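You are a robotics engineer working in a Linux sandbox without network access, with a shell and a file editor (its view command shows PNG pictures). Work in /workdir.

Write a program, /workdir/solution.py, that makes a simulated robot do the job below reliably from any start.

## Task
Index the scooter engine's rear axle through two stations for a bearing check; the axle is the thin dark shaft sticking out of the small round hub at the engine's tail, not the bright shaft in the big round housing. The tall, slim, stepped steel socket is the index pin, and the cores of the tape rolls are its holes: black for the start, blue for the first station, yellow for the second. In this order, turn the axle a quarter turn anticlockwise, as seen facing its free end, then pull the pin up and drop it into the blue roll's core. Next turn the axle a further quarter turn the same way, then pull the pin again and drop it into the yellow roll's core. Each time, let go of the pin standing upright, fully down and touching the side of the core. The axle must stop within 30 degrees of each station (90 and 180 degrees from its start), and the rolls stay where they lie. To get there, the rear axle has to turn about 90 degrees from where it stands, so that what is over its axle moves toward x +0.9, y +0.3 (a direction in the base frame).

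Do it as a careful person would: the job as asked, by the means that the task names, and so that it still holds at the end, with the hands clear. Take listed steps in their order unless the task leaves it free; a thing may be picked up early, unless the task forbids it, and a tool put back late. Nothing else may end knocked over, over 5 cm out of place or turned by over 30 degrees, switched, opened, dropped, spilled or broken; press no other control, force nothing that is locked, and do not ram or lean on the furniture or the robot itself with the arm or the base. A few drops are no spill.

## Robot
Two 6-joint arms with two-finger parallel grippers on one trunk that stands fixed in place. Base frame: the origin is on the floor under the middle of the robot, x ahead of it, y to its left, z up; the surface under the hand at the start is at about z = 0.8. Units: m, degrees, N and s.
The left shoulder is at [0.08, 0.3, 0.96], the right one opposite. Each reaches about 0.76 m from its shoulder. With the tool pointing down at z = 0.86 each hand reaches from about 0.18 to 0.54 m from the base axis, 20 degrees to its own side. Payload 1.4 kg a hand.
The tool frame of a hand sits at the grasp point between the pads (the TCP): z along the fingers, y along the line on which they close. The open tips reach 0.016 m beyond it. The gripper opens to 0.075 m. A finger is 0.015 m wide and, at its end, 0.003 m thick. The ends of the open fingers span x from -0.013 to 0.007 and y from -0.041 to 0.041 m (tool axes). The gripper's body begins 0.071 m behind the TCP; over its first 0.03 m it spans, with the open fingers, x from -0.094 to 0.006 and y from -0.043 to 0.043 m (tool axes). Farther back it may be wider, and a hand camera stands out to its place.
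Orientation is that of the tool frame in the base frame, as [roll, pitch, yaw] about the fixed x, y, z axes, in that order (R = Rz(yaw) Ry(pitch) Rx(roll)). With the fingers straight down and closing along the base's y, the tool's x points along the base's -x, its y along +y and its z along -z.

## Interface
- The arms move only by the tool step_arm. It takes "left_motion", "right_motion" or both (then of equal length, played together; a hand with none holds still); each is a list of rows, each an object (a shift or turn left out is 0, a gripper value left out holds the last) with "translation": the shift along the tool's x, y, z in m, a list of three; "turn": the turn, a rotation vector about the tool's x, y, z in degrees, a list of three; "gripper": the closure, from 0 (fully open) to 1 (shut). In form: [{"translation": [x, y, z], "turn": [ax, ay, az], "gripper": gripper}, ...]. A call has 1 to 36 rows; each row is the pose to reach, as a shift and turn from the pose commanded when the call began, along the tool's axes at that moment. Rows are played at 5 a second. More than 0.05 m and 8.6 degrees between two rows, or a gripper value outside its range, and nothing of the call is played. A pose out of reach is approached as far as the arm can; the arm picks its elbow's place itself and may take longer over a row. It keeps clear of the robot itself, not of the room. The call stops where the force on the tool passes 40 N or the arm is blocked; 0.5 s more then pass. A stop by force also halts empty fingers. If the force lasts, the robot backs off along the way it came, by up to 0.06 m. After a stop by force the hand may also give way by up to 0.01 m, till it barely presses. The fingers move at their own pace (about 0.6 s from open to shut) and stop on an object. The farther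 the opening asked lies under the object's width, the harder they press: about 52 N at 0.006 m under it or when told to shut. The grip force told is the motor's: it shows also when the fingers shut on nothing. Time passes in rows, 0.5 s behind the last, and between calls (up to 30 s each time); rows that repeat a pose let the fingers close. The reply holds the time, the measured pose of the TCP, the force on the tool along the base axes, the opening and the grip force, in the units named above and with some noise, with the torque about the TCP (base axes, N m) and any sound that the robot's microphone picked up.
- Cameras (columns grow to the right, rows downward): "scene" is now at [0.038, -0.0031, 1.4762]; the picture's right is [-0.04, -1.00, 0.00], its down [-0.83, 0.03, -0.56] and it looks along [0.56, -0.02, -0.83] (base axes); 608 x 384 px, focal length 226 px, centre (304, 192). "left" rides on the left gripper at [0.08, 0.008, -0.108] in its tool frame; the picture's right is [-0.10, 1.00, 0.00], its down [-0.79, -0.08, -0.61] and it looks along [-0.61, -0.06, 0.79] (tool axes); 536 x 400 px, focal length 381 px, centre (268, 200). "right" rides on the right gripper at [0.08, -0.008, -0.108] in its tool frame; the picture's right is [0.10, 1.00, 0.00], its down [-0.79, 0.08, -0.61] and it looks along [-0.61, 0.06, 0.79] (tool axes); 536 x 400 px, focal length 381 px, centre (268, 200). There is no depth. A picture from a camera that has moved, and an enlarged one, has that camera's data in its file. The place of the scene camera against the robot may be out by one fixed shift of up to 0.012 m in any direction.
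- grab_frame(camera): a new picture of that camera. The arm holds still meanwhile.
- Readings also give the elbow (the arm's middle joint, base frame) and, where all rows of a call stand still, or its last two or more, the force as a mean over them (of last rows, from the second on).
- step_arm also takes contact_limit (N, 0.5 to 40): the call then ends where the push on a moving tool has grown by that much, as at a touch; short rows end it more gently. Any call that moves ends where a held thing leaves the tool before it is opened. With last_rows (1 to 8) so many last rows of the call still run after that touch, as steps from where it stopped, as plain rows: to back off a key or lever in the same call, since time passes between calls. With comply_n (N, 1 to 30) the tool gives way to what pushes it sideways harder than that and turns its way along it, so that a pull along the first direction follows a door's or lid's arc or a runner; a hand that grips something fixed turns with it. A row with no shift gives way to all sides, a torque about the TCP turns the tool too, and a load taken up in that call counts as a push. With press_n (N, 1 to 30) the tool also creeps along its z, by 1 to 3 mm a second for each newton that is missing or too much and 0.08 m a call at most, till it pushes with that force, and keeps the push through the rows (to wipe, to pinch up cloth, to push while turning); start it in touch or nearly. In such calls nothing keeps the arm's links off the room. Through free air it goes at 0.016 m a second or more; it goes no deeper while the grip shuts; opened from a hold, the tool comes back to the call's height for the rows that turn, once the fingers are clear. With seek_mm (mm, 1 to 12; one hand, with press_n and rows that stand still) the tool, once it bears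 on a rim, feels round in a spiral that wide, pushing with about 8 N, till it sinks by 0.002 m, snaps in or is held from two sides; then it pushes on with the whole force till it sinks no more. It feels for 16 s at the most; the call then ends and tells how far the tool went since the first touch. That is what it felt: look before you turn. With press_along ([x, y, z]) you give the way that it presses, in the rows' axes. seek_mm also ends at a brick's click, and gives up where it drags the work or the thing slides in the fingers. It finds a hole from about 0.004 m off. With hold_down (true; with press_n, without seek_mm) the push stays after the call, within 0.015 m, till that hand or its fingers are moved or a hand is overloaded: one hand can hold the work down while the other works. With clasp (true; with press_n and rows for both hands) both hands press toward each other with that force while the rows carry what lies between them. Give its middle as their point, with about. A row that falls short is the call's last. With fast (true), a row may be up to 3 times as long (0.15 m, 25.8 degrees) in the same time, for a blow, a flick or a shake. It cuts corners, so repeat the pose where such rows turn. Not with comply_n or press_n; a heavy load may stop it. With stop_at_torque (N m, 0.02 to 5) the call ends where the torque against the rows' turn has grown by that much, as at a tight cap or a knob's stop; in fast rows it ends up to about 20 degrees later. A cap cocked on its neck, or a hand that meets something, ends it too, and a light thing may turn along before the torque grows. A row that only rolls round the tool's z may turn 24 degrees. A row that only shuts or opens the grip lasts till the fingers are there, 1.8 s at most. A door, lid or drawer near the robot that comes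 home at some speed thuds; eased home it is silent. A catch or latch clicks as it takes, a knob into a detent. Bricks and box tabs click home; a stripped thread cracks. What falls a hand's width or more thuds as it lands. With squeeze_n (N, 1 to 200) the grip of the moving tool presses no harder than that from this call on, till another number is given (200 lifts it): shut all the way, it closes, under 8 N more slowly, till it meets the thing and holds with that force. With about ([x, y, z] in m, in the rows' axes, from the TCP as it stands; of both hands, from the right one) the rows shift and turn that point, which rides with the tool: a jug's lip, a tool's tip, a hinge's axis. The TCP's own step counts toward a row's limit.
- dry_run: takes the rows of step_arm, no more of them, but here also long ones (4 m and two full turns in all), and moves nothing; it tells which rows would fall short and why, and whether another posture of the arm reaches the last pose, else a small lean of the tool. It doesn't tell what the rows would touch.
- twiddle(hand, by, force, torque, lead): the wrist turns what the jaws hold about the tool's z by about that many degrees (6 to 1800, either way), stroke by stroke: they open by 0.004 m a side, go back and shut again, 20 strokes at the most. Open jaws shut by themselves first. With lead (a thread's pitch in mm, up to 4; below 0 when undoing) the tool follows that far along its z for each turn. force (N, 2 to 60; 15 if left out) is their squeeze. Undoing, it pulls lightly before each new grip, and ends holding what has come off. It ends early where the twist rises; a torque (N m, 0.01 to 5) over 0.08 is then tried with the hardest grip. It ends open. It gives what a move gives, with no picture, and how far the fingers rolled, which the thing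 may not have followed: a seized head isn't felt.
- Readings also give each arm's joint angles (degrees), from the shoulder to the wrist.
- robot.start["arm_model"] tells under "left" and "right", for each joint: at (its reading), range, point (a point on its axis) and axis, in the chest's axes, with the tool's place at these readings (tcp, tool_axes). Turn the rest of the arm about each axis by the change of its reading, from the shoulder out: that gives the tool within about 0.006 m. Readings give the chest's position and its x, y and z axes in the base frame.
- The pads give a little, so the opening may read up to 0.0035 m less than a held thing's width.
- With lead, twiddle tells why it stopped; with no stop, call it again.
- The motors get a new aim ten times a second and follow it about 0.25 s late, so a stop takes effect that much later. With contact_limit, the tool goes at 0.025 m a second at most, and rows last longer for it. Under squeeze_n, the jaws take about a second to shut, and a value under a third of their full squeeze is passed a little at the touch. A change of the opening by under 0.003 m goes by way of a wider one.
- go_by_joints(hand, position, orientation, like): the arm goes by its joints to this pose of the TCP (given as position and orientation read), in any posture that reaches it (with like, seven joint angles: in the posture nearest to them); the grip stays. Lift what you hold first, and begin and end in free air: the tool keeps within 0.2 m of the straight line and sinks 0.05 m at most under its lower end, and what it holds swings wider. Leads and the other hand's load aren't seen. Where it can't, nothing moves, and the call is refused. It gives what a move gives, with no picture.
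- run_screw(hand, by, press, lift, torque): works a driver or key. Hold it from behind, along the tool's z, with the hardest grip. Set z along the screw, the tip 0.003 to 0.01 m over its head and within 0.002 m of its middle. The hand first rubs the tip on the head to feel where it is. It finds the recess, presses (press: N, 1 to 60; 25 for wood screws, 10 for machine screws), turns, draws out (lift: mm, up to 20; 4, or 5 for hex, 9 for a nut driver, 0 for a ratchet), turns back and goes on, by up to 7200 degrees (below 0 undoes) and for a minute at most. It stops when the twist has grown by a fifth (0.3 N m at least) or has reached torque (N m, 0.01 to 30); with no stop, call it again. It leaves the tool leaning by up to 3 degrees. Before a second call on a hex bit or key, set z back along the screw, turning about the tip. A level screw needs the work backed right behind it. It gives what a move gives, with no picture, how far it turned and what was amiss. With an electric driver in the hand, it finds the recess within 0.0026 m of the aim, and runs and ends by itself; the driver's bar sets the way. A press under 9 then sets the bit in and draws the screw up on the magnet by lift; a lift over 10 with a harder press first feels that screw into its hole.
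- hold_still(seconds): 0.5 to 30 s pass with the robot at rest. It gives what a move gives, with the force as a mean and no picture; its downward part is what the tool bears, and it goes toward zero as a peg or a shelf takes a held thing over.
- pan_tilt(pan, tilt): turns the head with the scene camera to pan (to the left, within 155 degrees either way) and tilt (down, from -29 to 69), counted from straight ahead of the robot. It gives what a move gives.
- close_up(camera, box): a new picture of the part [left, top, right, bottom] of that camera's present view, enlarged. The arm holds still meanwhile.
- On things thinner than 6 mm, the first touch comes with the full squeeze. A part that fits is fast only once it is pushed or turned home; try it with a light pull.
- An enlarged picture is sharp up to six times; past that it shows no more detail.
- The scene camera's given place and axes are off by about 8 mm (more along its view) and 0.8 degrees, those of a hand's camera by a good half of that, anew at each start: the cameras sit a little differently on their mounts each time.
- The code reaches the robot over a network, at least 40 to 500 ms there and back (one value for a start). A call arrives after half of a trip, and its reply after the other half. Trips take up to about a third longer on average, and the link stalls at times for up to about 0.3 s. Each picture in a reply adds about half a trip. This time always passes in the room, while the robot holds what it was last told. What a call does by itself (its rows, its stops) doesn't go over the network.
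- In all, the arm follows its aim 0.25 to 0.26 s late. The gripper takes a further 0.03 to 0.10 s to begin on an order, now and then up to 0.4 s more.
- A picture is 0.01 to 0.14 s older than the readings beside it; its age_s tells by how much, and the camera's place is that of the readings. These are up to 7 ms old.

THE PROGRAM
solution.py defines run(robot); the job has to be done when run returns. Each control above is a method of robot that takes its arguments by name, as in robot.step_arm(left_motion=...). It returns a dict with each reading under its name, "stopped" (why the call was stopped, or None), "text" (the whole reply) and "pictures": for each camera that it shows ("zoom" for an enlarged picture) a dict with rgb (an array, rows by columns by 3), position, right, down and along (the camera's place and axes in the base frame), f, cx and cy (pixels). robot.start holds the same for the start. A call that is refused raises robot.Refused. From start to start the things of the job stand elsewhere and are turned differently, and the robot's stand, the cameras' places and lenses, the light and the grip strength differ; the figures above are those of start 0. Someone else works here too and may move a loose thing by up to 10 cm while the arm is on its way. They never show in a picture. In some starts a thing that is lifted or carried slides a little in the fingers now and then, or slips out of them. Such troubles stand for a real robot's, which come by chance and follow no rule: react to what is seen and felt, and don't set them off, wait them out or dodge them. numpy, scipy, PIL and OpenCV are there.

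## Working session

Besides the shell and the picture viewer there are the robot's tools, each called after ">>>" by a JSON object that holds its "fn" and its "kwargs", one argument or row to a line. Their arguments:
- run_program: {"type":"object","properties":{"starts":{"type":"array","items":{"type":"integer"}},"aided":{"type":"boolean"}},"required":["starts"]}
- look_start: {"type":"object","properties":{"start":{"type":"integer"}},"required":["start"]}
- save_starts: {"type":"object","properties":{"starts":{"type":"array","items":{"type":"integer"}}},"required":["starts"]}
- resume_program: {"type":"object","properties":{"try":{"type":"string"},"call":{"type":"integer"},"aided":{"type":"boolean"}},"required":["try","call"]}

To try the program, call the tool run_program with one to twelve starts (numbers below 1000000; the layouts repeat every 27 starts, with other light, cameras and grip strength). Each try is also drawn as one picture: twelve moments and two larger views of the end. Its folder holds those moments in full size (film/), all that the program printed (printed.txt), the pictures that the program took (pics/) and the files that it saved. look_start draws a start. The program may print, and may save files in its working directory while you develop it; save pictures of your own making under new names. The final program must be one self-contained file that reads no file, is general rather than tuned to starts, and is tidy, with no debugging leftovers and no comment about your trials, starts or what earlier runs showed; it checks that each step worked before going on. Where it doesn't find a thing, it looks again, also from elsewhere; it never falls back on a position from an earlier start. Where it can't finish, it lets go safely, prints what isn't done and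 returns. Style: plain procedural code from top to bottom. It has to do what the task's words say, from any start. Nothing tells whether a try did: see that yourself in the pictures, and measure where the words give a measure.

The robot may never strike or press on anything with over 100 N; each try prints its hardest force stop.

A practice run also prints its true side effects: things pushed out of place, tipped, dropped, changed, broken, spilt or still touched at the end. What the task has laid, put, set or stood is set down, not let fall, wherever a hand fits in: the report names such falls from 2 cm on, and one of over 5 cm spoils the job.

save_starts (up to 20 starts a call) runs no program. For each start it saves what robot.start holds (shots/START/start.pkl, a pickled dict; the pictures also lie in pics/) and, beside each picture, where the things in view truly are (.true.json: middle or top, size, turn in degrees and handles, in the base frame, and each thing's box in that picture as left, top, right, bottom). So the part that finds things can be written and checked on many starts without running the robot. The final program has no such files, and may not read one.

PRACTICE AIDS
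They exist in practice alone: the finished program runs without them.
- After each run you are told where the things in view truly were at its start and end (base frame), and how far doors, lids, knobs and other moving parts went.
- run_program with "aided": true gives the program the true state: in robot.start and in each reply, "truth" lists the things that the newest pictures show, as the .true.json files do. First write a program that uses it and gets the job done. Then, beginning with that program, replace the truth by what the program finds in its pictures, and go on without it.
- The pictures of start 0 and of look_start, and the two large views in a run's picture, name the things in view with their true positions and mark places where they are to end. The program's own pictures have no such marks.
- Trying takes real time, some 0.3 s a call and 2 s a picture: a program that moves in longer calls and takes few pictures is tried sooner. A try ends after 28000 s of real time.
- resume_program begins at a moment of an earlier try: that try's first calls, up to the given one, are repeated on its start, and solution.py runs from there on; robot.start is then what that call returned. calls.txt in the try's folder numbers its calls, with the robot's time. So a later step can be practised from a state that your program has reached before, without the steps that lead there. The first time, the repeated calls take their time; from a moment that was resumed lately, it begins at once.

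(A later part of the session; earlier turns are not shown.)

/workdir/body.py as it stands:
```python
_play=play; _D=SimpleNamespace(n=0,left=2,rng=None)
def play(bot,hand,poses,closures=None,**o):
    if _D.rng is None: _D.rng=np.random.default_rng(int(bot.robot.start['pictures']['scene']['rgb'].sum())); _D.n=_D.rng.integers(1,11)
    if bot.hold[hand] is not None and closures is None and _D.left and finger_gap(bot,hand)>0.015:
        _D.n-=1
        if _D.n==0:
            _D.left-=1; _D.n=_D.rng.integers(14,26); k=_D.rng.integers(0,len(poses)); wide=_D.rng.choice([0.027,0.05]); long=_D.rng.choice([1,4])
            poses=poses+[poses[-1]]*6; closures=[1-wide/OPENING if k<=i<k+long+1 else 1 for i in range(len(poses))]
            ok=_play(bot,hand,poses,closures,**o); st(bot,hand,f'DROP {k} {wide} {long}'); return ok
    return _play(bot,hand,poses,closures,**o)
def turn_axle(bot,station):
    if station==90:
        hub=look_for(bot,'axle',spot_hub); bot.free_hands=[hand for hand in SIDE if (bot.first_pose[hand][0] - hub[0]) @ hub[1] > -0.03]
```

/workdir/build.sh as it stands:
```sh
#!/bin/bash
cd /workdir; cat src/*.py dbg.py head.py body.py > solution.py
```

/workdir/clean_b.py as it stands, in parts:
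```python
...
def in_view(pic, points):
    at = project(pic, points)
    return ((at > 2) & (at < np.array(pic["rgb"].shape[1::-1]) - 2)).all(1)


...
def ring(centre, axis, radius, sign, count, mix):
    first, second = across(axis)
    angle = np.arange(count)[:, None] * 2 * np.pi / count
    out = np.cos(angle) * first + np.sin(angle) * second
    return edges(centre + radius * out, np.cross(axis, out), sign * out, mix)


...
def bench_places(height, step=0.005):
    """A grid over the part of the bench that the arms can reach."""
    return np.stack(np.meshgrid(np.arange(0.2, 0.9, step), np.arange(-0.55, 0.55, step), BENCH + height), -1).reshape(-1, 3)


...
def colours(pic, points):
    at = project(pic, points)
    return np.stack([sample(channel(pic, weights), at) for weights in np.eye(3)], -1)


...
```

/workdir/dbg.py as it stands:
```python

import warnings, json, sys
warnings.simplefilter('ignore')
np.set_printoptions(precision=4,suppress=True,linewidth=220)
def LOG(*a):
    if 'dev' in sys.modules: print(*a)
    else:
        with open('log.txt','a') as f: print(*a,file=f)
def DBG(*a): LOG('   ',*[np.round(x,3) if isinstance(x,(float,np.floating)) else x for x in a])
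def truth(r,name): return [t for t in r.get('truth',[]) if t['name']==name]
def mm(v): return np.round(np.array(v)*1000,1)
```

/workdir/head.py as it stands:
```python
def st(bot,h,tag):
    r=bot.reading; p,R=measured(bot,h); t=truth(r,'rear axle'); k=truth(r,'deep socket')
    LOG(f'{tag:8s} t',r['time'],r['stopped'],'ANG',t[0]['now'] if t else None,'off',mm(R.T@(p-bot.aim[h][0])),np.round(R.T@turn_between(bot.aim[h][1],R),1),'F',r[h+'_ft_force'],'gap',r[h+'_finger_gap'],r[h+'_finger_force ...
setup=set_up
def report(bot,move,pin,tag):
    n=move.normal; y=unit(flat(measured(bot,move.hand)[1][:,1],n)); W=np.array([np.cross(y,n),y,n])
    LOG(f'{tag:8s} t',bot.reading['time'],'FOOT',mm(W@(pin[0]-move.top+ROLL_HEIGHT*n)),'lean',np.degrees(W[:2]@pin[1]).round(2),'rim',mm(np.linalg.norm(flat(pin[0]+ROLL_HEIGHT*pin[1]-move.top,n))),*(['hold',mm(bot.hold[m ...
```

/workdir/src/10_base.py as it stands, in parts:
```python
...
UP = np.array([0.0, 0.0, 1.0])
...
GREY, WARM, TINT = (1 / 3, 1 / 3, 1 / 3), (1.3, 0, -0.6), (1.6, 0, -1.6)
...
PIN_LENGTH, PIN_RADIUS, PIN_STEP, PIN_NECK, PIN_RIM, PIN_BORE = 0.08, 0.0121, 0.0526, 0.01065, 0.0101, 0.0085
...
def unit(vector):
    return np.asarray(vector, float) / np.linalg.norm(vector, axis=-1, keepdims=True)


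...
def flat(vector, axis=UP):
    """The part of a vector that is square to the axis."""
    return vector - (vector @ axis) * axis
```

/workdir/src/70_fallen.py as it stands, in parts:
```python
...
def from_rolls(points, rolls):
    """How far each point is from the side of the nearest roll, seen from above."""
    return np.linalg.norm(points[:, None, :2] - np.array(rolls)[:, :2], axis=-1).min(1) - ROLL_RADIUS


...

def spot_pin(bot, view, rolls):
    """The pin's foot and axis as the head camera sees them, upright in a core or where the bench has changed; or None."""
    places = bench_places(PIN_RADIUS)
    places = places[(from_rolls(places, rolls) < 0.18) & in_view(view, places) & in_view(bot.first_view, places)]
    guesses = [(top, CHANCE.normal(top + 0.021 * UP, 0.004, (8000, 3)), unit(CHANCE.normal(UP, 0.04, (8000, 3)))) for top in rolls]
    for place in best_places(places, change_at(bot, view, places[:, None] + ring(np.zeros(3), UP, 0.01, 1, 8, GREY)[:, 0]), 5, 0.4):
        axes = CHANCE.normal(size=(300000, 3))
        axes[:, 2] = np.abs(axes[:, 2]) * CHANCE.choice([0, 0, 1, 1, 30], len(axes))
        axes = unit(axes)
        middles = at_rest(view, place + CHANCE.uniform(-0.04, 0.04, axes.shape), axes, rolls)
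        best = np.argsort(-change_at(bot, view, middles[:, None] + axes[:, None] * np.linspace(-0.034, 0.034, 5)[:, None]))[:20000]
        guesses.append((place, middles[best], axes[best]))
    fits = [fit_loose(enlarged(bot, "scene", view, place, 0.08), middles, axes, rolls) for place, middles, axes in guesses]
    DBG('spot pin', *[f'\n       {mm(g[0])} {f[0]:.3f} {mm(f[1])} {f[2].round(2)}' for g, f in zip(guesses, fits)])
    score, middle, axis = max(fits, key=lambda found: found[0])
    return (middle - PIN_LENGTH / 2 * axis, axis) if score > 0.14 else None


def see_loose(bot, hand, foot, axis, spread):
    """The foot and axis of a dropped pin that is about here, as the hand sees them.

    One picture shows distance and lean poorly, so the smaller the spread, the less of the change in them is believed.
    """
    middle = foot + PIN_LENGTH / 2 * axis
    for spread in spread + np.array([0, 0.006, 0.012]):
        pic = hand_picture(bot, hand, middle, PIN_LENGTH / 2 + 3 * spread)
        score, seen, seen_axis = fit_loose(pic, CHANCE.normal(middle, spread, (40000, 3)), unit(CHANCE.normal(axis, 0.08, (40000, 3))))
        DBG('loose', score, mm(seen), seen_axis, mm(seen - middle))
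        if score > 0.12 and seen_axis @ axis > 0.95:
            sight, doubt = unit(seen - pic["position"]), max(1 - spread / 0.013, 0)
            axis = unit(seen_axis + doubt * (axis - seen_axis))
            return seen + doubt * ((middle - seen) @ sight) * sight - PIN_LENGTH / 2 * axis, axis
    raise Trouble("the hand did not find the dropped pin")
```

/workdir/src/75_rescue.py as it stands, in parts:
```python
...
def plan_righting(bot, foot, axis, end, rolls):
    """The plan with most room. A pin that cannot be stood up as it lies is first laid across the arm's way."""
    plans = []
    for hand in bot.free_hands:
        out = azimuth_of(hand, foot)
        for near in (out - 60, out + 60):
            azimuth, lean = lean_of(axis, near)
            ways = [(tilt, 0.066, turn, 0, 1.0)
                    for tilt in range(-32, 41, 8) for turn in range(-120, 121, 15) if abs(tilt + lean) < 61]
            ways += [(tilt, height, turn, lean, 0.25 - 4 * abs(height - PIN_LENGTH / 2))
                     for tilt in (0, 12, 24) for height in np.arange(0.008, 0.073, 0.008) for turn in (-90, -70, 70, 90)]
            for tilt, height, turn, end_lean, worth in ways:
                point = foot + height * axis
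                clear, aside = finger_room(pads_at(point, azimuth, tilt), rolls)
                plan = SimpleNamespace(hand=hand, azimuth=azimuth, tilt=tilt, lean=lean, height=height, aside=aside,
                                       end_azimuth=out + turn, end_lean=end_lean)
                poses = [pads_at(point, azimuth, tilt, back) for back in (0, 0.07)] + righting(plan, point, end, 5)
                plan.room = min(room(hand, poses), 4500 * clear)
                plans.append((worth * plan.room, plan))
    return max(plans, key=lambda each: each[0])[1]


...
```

View /workdir/my/a.png

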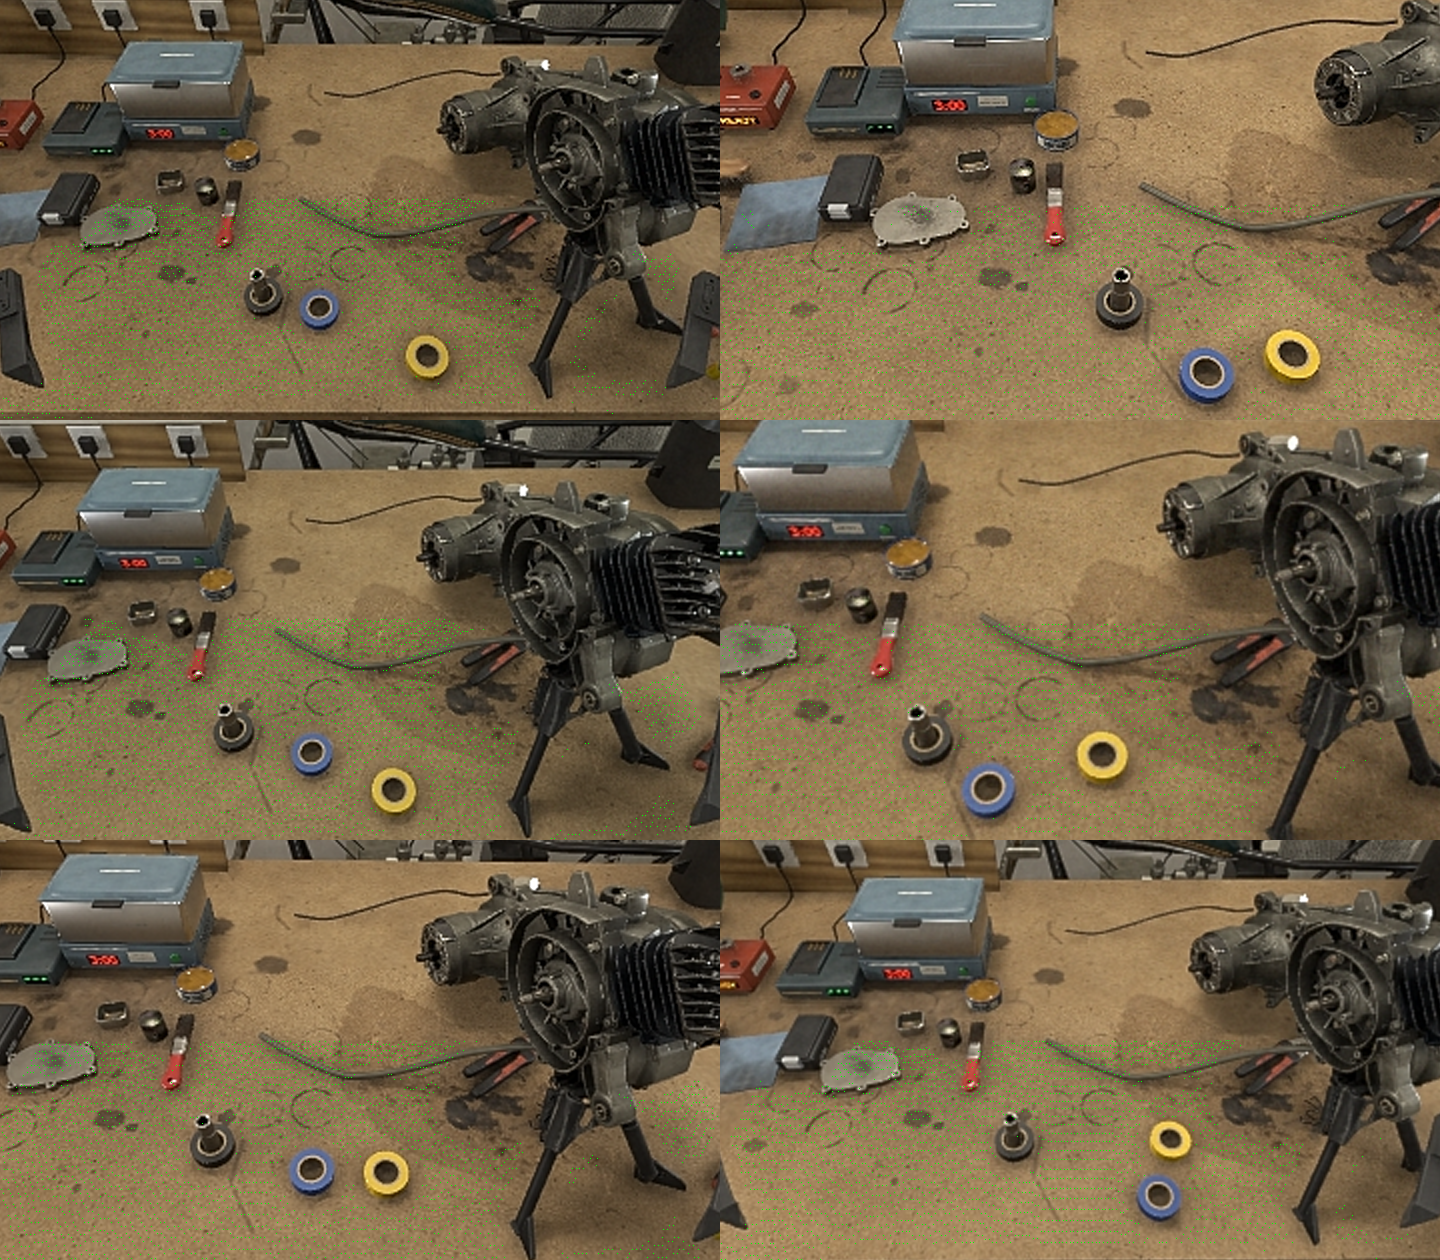

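```bash
cd /workdir && cp -r src bak/src_f && python3 - <<'E'
p='src/70_fallen.py'; s=open(p).read()
s=s.replace('''def spot_pin(bot, view, rolls):
    """The pin's foot and axis as the head camera sees them, upright in a core or where the bench has changed; or None."""
    places = bench_places(PIN_RADIUS)
    places = places[(from_rolls(places, rolls) < 0.18) & in_view(view, places) & in_view(bot.first_view, places)]
''','''def was_bare(bot, places):
    """Whether the bench round each of these places was bare in the head's first view."""
    around = colours(bot.first_view, places[:, None] + ring(np.zeros(3), UP, 0.025, 1, 12, GREY)[:, 0])
    return np.percentile(np.linalg.norm(around - np.median(around, axis=(0, 1)), axis=-1), 85, axis=1) < 0.45


def spot_pin(bot, view, rolls):
    """The pin's foot and axis as the head camera sees them, upright in a core or where the bench has changed; or None."""
    places = bench_places(PIN_RADIUS)
    places = places[(from_rolls(places, rolls) < 0.18) & in_view(view, places) & in_view(bot.first_view, places)]
    places = places[was_bare(bot, places) | (from_rolls(places, rolls) < 0.035)]
''')
s=s.replace("seen_axis @ axis > 0.95","seen_axis @ axis > 0.92")
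s=s.replace('''    score, middle, axis = max(fits, key=lambda found: found[0])
    return (middle''','''    score, middle, axis = max(fits, key=lambda found: found[0])
    if abs(axis[2]) < 0.16:
        axis = unit(flat(axis))
    return (middle''')
open(p,'w').write(s)
p='src/75_rescue.py'; s=open(p).read()
s=s.replace('''            ways += [(tilt, height, turn, lean, 0.25 - 4 * abs(height - PIN_LENGTH / 2))
                     for tilt in (0, 12, 24) for height in np.arange(0.008, 0.073, 0.008) for turn in (-90, -70, 70, 90)]
''','''            ways += [(tilt, height, turn, lean, 0.25 - 4 * abs(height - PIN_LENGTH / 2))
                     for tilt in (0, 12, 24) for height in np.arange(0.008, 0.073, 0.008)
                     for turn in ((-105, 105) if lean > 0 else (-70, -55, 55, 70))]
''')
s=s.replace("is first laid across the arm's way.","is first laid with its top toward the arm.")
open(p,'w').write(s)
E
diff -r bak/src_f src; python3 t42.py 036_start10:0,1,2,3 036_start4:0,1,2 036_start7:0,1 2>&1 | cut -c1-170 | tail -90
```

```text
diff -r bak/src_f/70_fallen.py src/70_fallen.py
87a88,93
> def was_bare(bot, places):
>     """Whether the bench round each of these places was bare in the head's first view."""
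>     around = colours(bot.first_view, places[:, None] + ring(np.zeros(3), UP, 0.025, 1, 12, GREY)[:, 0])
>     return np.percentile(np.linalg.norm(around - np.median(around, axis=(0, 1)), axis=-1), 85, axis=1) < 0.45
> 
> 
91a98
>     places = places[was_bare(bot, places) | (from_rolls(places, rolls) < 0.035)]
102a110,111
>     if abs(axis[2]) < 0.16:
>         axis = unit(flat(axis))
116c125
<         if score > 0.12 and seen_axis @ axis > 0.95:
---
>         if score > 0.12 and seen_axis @ axis > 0.92:
diff -r bak/src_f/75_rescue.py src/75_rescue.py
38c38
<     """The plan with most room. A pin that cannot be stood up as it lies is first laid across the arm's way."""
---
>     """The plan with most room. A pin that cannot be stood up as it lies is first laid with its top toward the arm."""
47c47,48
<                      for tilt in (0, 12, 24) for height in np.arange(0.008, 0.073, 0.008) for turn in (-90, -70, 70, 90)]
---
>                      for tilt in (0, 12, 24) for height in np.arange(0.008, 0.073, 0.008)
>                      for turn in ((-105, 105) if lean > 0 else (-70, -55, 55, 70))]
== runs/036_start10 5 []
    spot pin 
       [407.4 155.9 819. ] 0.075 [397.4 155.1 841.4] [-0.4   0.14  0.91] 
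       [385.4  61.9 819. ] 0.081 [374.6  56.6 841.3] [-0.43 -0.02  0.9 ] 
       [ 308.  -102.8  819. ] 0.139 [ 298.5 -104.2  841.6] [-0.37 -0.06  0.93] 
       [440.  165.  812.1] 0.116 [396.6 140.9 838.2] [-0.64 -0.12  0.76] 
       [ 320.  -110.   812.1] 0.131 [ 298.2 -104.3  841.4] [-0.41 -0.04  0.91] 
       [395.   55.  812.1] 0.113 [375.2  56.  839.5] [-0.49 -0.31  0.81] 
       [390.  155.  812.1] 0.121 [397.  140.5 838.6] [-0.62 -0.15  0.77]
None 12.731388741
    spot pin 
       [407.4 155.9 819. ] 0.074 [398.1 154.9 841.7] [-0.35  0.11  0.93] 
       [385.4  61.9 819. ] 0.073 [376.2  59.9 841.7] [-0.33  0.04  0.94] 
       [ 308.  -102.8  819. ] 0.131 [ 298.4 -103.8  841.4] [-0.42 -0.04  0.91] 
       [440.  165.  812.1] 0.122 [396.5 140.6 838.4] [-0.63 -0.12  0.77] 
       [395.   55.  812.1] 0.121 [375.1  55.8 839.5] [-0.49 -0.32  0.81] 
       [ 330.  -120.   812.1] 0.135 [ 298.3 -103.9  841.4] [-0.42 -0.04  0.91] 
       [290.  -90.  812.1] 0.130 [ 298.4 -103.9  841.4] [-0.42 -0.04  0.91] 
       [390.  155.  812.1] 0.121 [396.2 146.7 838.4] [-0.48 -0.43  0.77]
None 14.916137378000002
    spot pin 
       [407.4 155.9 819. ] 0.077 [395.5 155.6 841.7] [-0.34  0.12  0.93] 
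       [385.4  61.9 819. ] 0.094 [372.6  62.4 841.3] [-0.41  0.14  0.9 ] 
       [ 308.  -102.8  819. ] 0.101 [297.9 -97.5 841.5] [-0.28  0.28  0.92] 
       [415.  155.  812.1] 0.125 [385.9 154.4 840. ] [-0.45 -0.33  0.83] 
       [ 315.  -105.   812.1] 0.128 [291.6 -93.2 841.2] [-0.31  0.32  0.9 ] 
       [365.   65.  812.1] 0.103 [366.5  63.9 839.6] [-0.53 -0.24  0.81] 
       [365.  160.  812.1] 0.116 [385.3 153.7 840.2] [-0.43 -0.33  0.84]
None 12.381095823999999
    spot pin 
       [407.4 155.9 819. ] 0.074 [397.3 154.9 841.4] [-0.39  0.14  0.91] 
       [385.4  61.9 819. ] 0.088 [373.2  55.  841.5] [-0.41  0.01  0.91] 
       [ 308.  -102.8  819. ] 0.131 [ 298.4 -104.4  841.6] [-0.38 -0.05  0.93] 
       [440.  165.  812.1] 0.121 [396.3 141.  838.6] [-0.62 -0.13  0.77] 
       [395.   55.  812.1] 0.118 [375.2  56.  839.5] [-0.49 -0.33  0.81] 
       [ 320.  -110.   812.1] 0.132 [ 298.2 -104.   841.6] [-0.38 -0.06  0.92] 
       [390.  160.  812.1] 0.117 [396.4 140.7 838.3] [-0.64 -0.12  0.76]
None 12.639139239000002
== runs/036_start4 5 []
    spot pin 
       [451.4 -52.9 819. ] 0.063 [438.6 -40.9 841.7] [-0.32 -0.15  0.93] 
       [ 356.6 -151.   819. ] 0.096 [ 354.4 -137.9  841.4] [-0.42  0.02  0.91] 
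       [ 379.6 -256.5  819. ] 0.035 [ 358.6 -261.4  841.6] [0.07 0.18 0.98] 
       [ 370.  -140.   812.1] 0.122 [ 354.7 -136.5  839.8] [-0.42  0.38  0.82] 
       [430.  -65.  812.1] 0.105 [444.2 -39.1 838.3] [-0.64 -0.09  0.76] 
       [485.  -55.  812.1] 0.110 [440.7 -38.3 839.2] [-0.59 -0.13  0.8 ] 
       [ 575.  -155.   812.1] 0.179 [ 581.6 -172.3  818.1] [ 0.47  0.87 -0.15] 
       [ 570.  -205.   812.1] 0.161 [ 587.9 -172.7  812.2] [ 0.37  0.93 -0.  ]
(array([ 0.5627, -0.2076,  0.8181]), array([0.4718, 0.8817, 0.    ])) 14.820662306000003
    spot pin 
       [451.4 -52.9 819. ] 0.067 [444.9 -46.  841.4] [-0.39 -0.15  0.91] 
       [ 356.6 -151.   819. ] 0.095 [ 354.3 -137.5  841.4] [-0.42  0.02  0.91] 
       [ 379.6 -256.5  819. ] 0.038 [ 367.1 -251.1  841.6] [-0.38  0.01  0.92] 
       [ 370.  -140.   812.1] 0.122 [ 354.7 -137.   839.8] [-0.43  0.37  0.82] 
       [ 425.  -190.   812.1] 0.189 [ 440.5 -191.4  813.9] [ 0.22 -0.97 -0.05] 
       [430.  -65.  812.1] 0.107 [443.7 -39.7 838.1] [-0.65 -0.11  0.75] 
       [485.  -55.  812.1] 0.101 [443.  -39.7 838.4] [-0.63 -0.11  0.77] 
       [ 325.  -165.   812.1] 0.118 [ 354.9 -137.6  840. ] [-0.42  0.36  0.83]
(array([ 0.4315, -0.1524,  0.8139]), array([ 0.225 , -0.9744,  0.    ])) 14.437029122999988
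    spot pin 
       [451.4 -52.9 819. ] 0.080 [436.4 -38.7 841.5] [-0.37 -0.15  0.92] 
       [ 356.6 -151.   819. ] 0.103 [ 354.5 -138.3  841.3] [-0.43  0.02  0.9 ] 
       [ 379.6 -256.5  819. ] 0.041 [ 372.1 -245.4  841.4] [0.11 0.4  0.91] 
       [ 370.  -140.   812.1] 0.120 [ 354.9 -137.2  839.8] [-0.43  0.37  0.82] 
       [ 425.  -195.   812.1] 0.232 [ 439.6 -186.7  814.2] [-0.13  0.99  0.05] 
       [430.  -65.  812.1] 0.108 [440.6 -38.4 839.3] [-0.59 -0.13  0.8 ] 
       [485.  -55.  812.1] 0.104 [441.  -38.2 839.2] [-0.59 -0.14  0.8 ] 
       [ 325.  -165.   812.1] 0.117 [ 354.9 -137.4  839.9] [-0.43  0.37  0.83]
(array([ 0.445 , -0.2263,  0.8142]), array([-0.1346,  0.9909,  0.    ])) 15.063810834999998
== runs/036_start7 4 []
    spot pin 
       [377.7 194.5 819. ] 0.041 [365.4 191.2 841.8] [ 0.27 -0.11  0.96] 
       [349.5  69.  819. ] 0.071 [334.3  64.5 841.4] [-0.36 -0.22  0.91] 
       [292.6 -51.5 819. ] 0.092 [282.  -48.4 841.2] [-0.44 -0.04  0.9 ] 
       [330.  190.  812.1] 0.198 [340.8 195.1 834.8] [-0.77  0.03  0.64] 
       [390.  195.  812.1] 0.182 [341.  195.1 834.5] [-0.78  0.04  0.63] 
       [430.  225.  812.1] 0.089 [363.4 184.1 833.7] [-0.92  0.39  0.07]
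(array([0.3715, 0.1941, 0.8093]), array([-0.7693,  0.0269,  0.6384])) 10.614449866000001
    spot pin 
       [377.7 194.5 819. ] 0.049 [362.7 195.4 841.6] [0.14 0.15 0.98] 
       [349.5  69.  819. ] 0.040 [338.8  70.  841.8] [-0.22  0.23  0.95] 
       [292.6 -51.5 819. ] 0.095 [281.7 -48.5 841.1] [-0.45 -0.05  0.89] 
       [330.  200.  812.1] 0.193 [337.7 195.8 836.3] [-0.73 -0.01  0.69] 
       [390.  195.  812.1] 0.191 [337.6 195.7 836.3] [-0.73 -0.02  0.69] 
       [430.  225.  812.1] 0.123 [364.7 192.7 819.6] [ 0.93 -0.32 -0.19]
(array([0.3668, 0.1964, 0.8088]), array([-0.7268, -0.0136,  0.6867])) 9.782960177000007
```

```bash
cd /workdir && ./build.sh && python3 -c "import ast;ast.parse(open('solution.py').read())"
```

```text
(no output)
```

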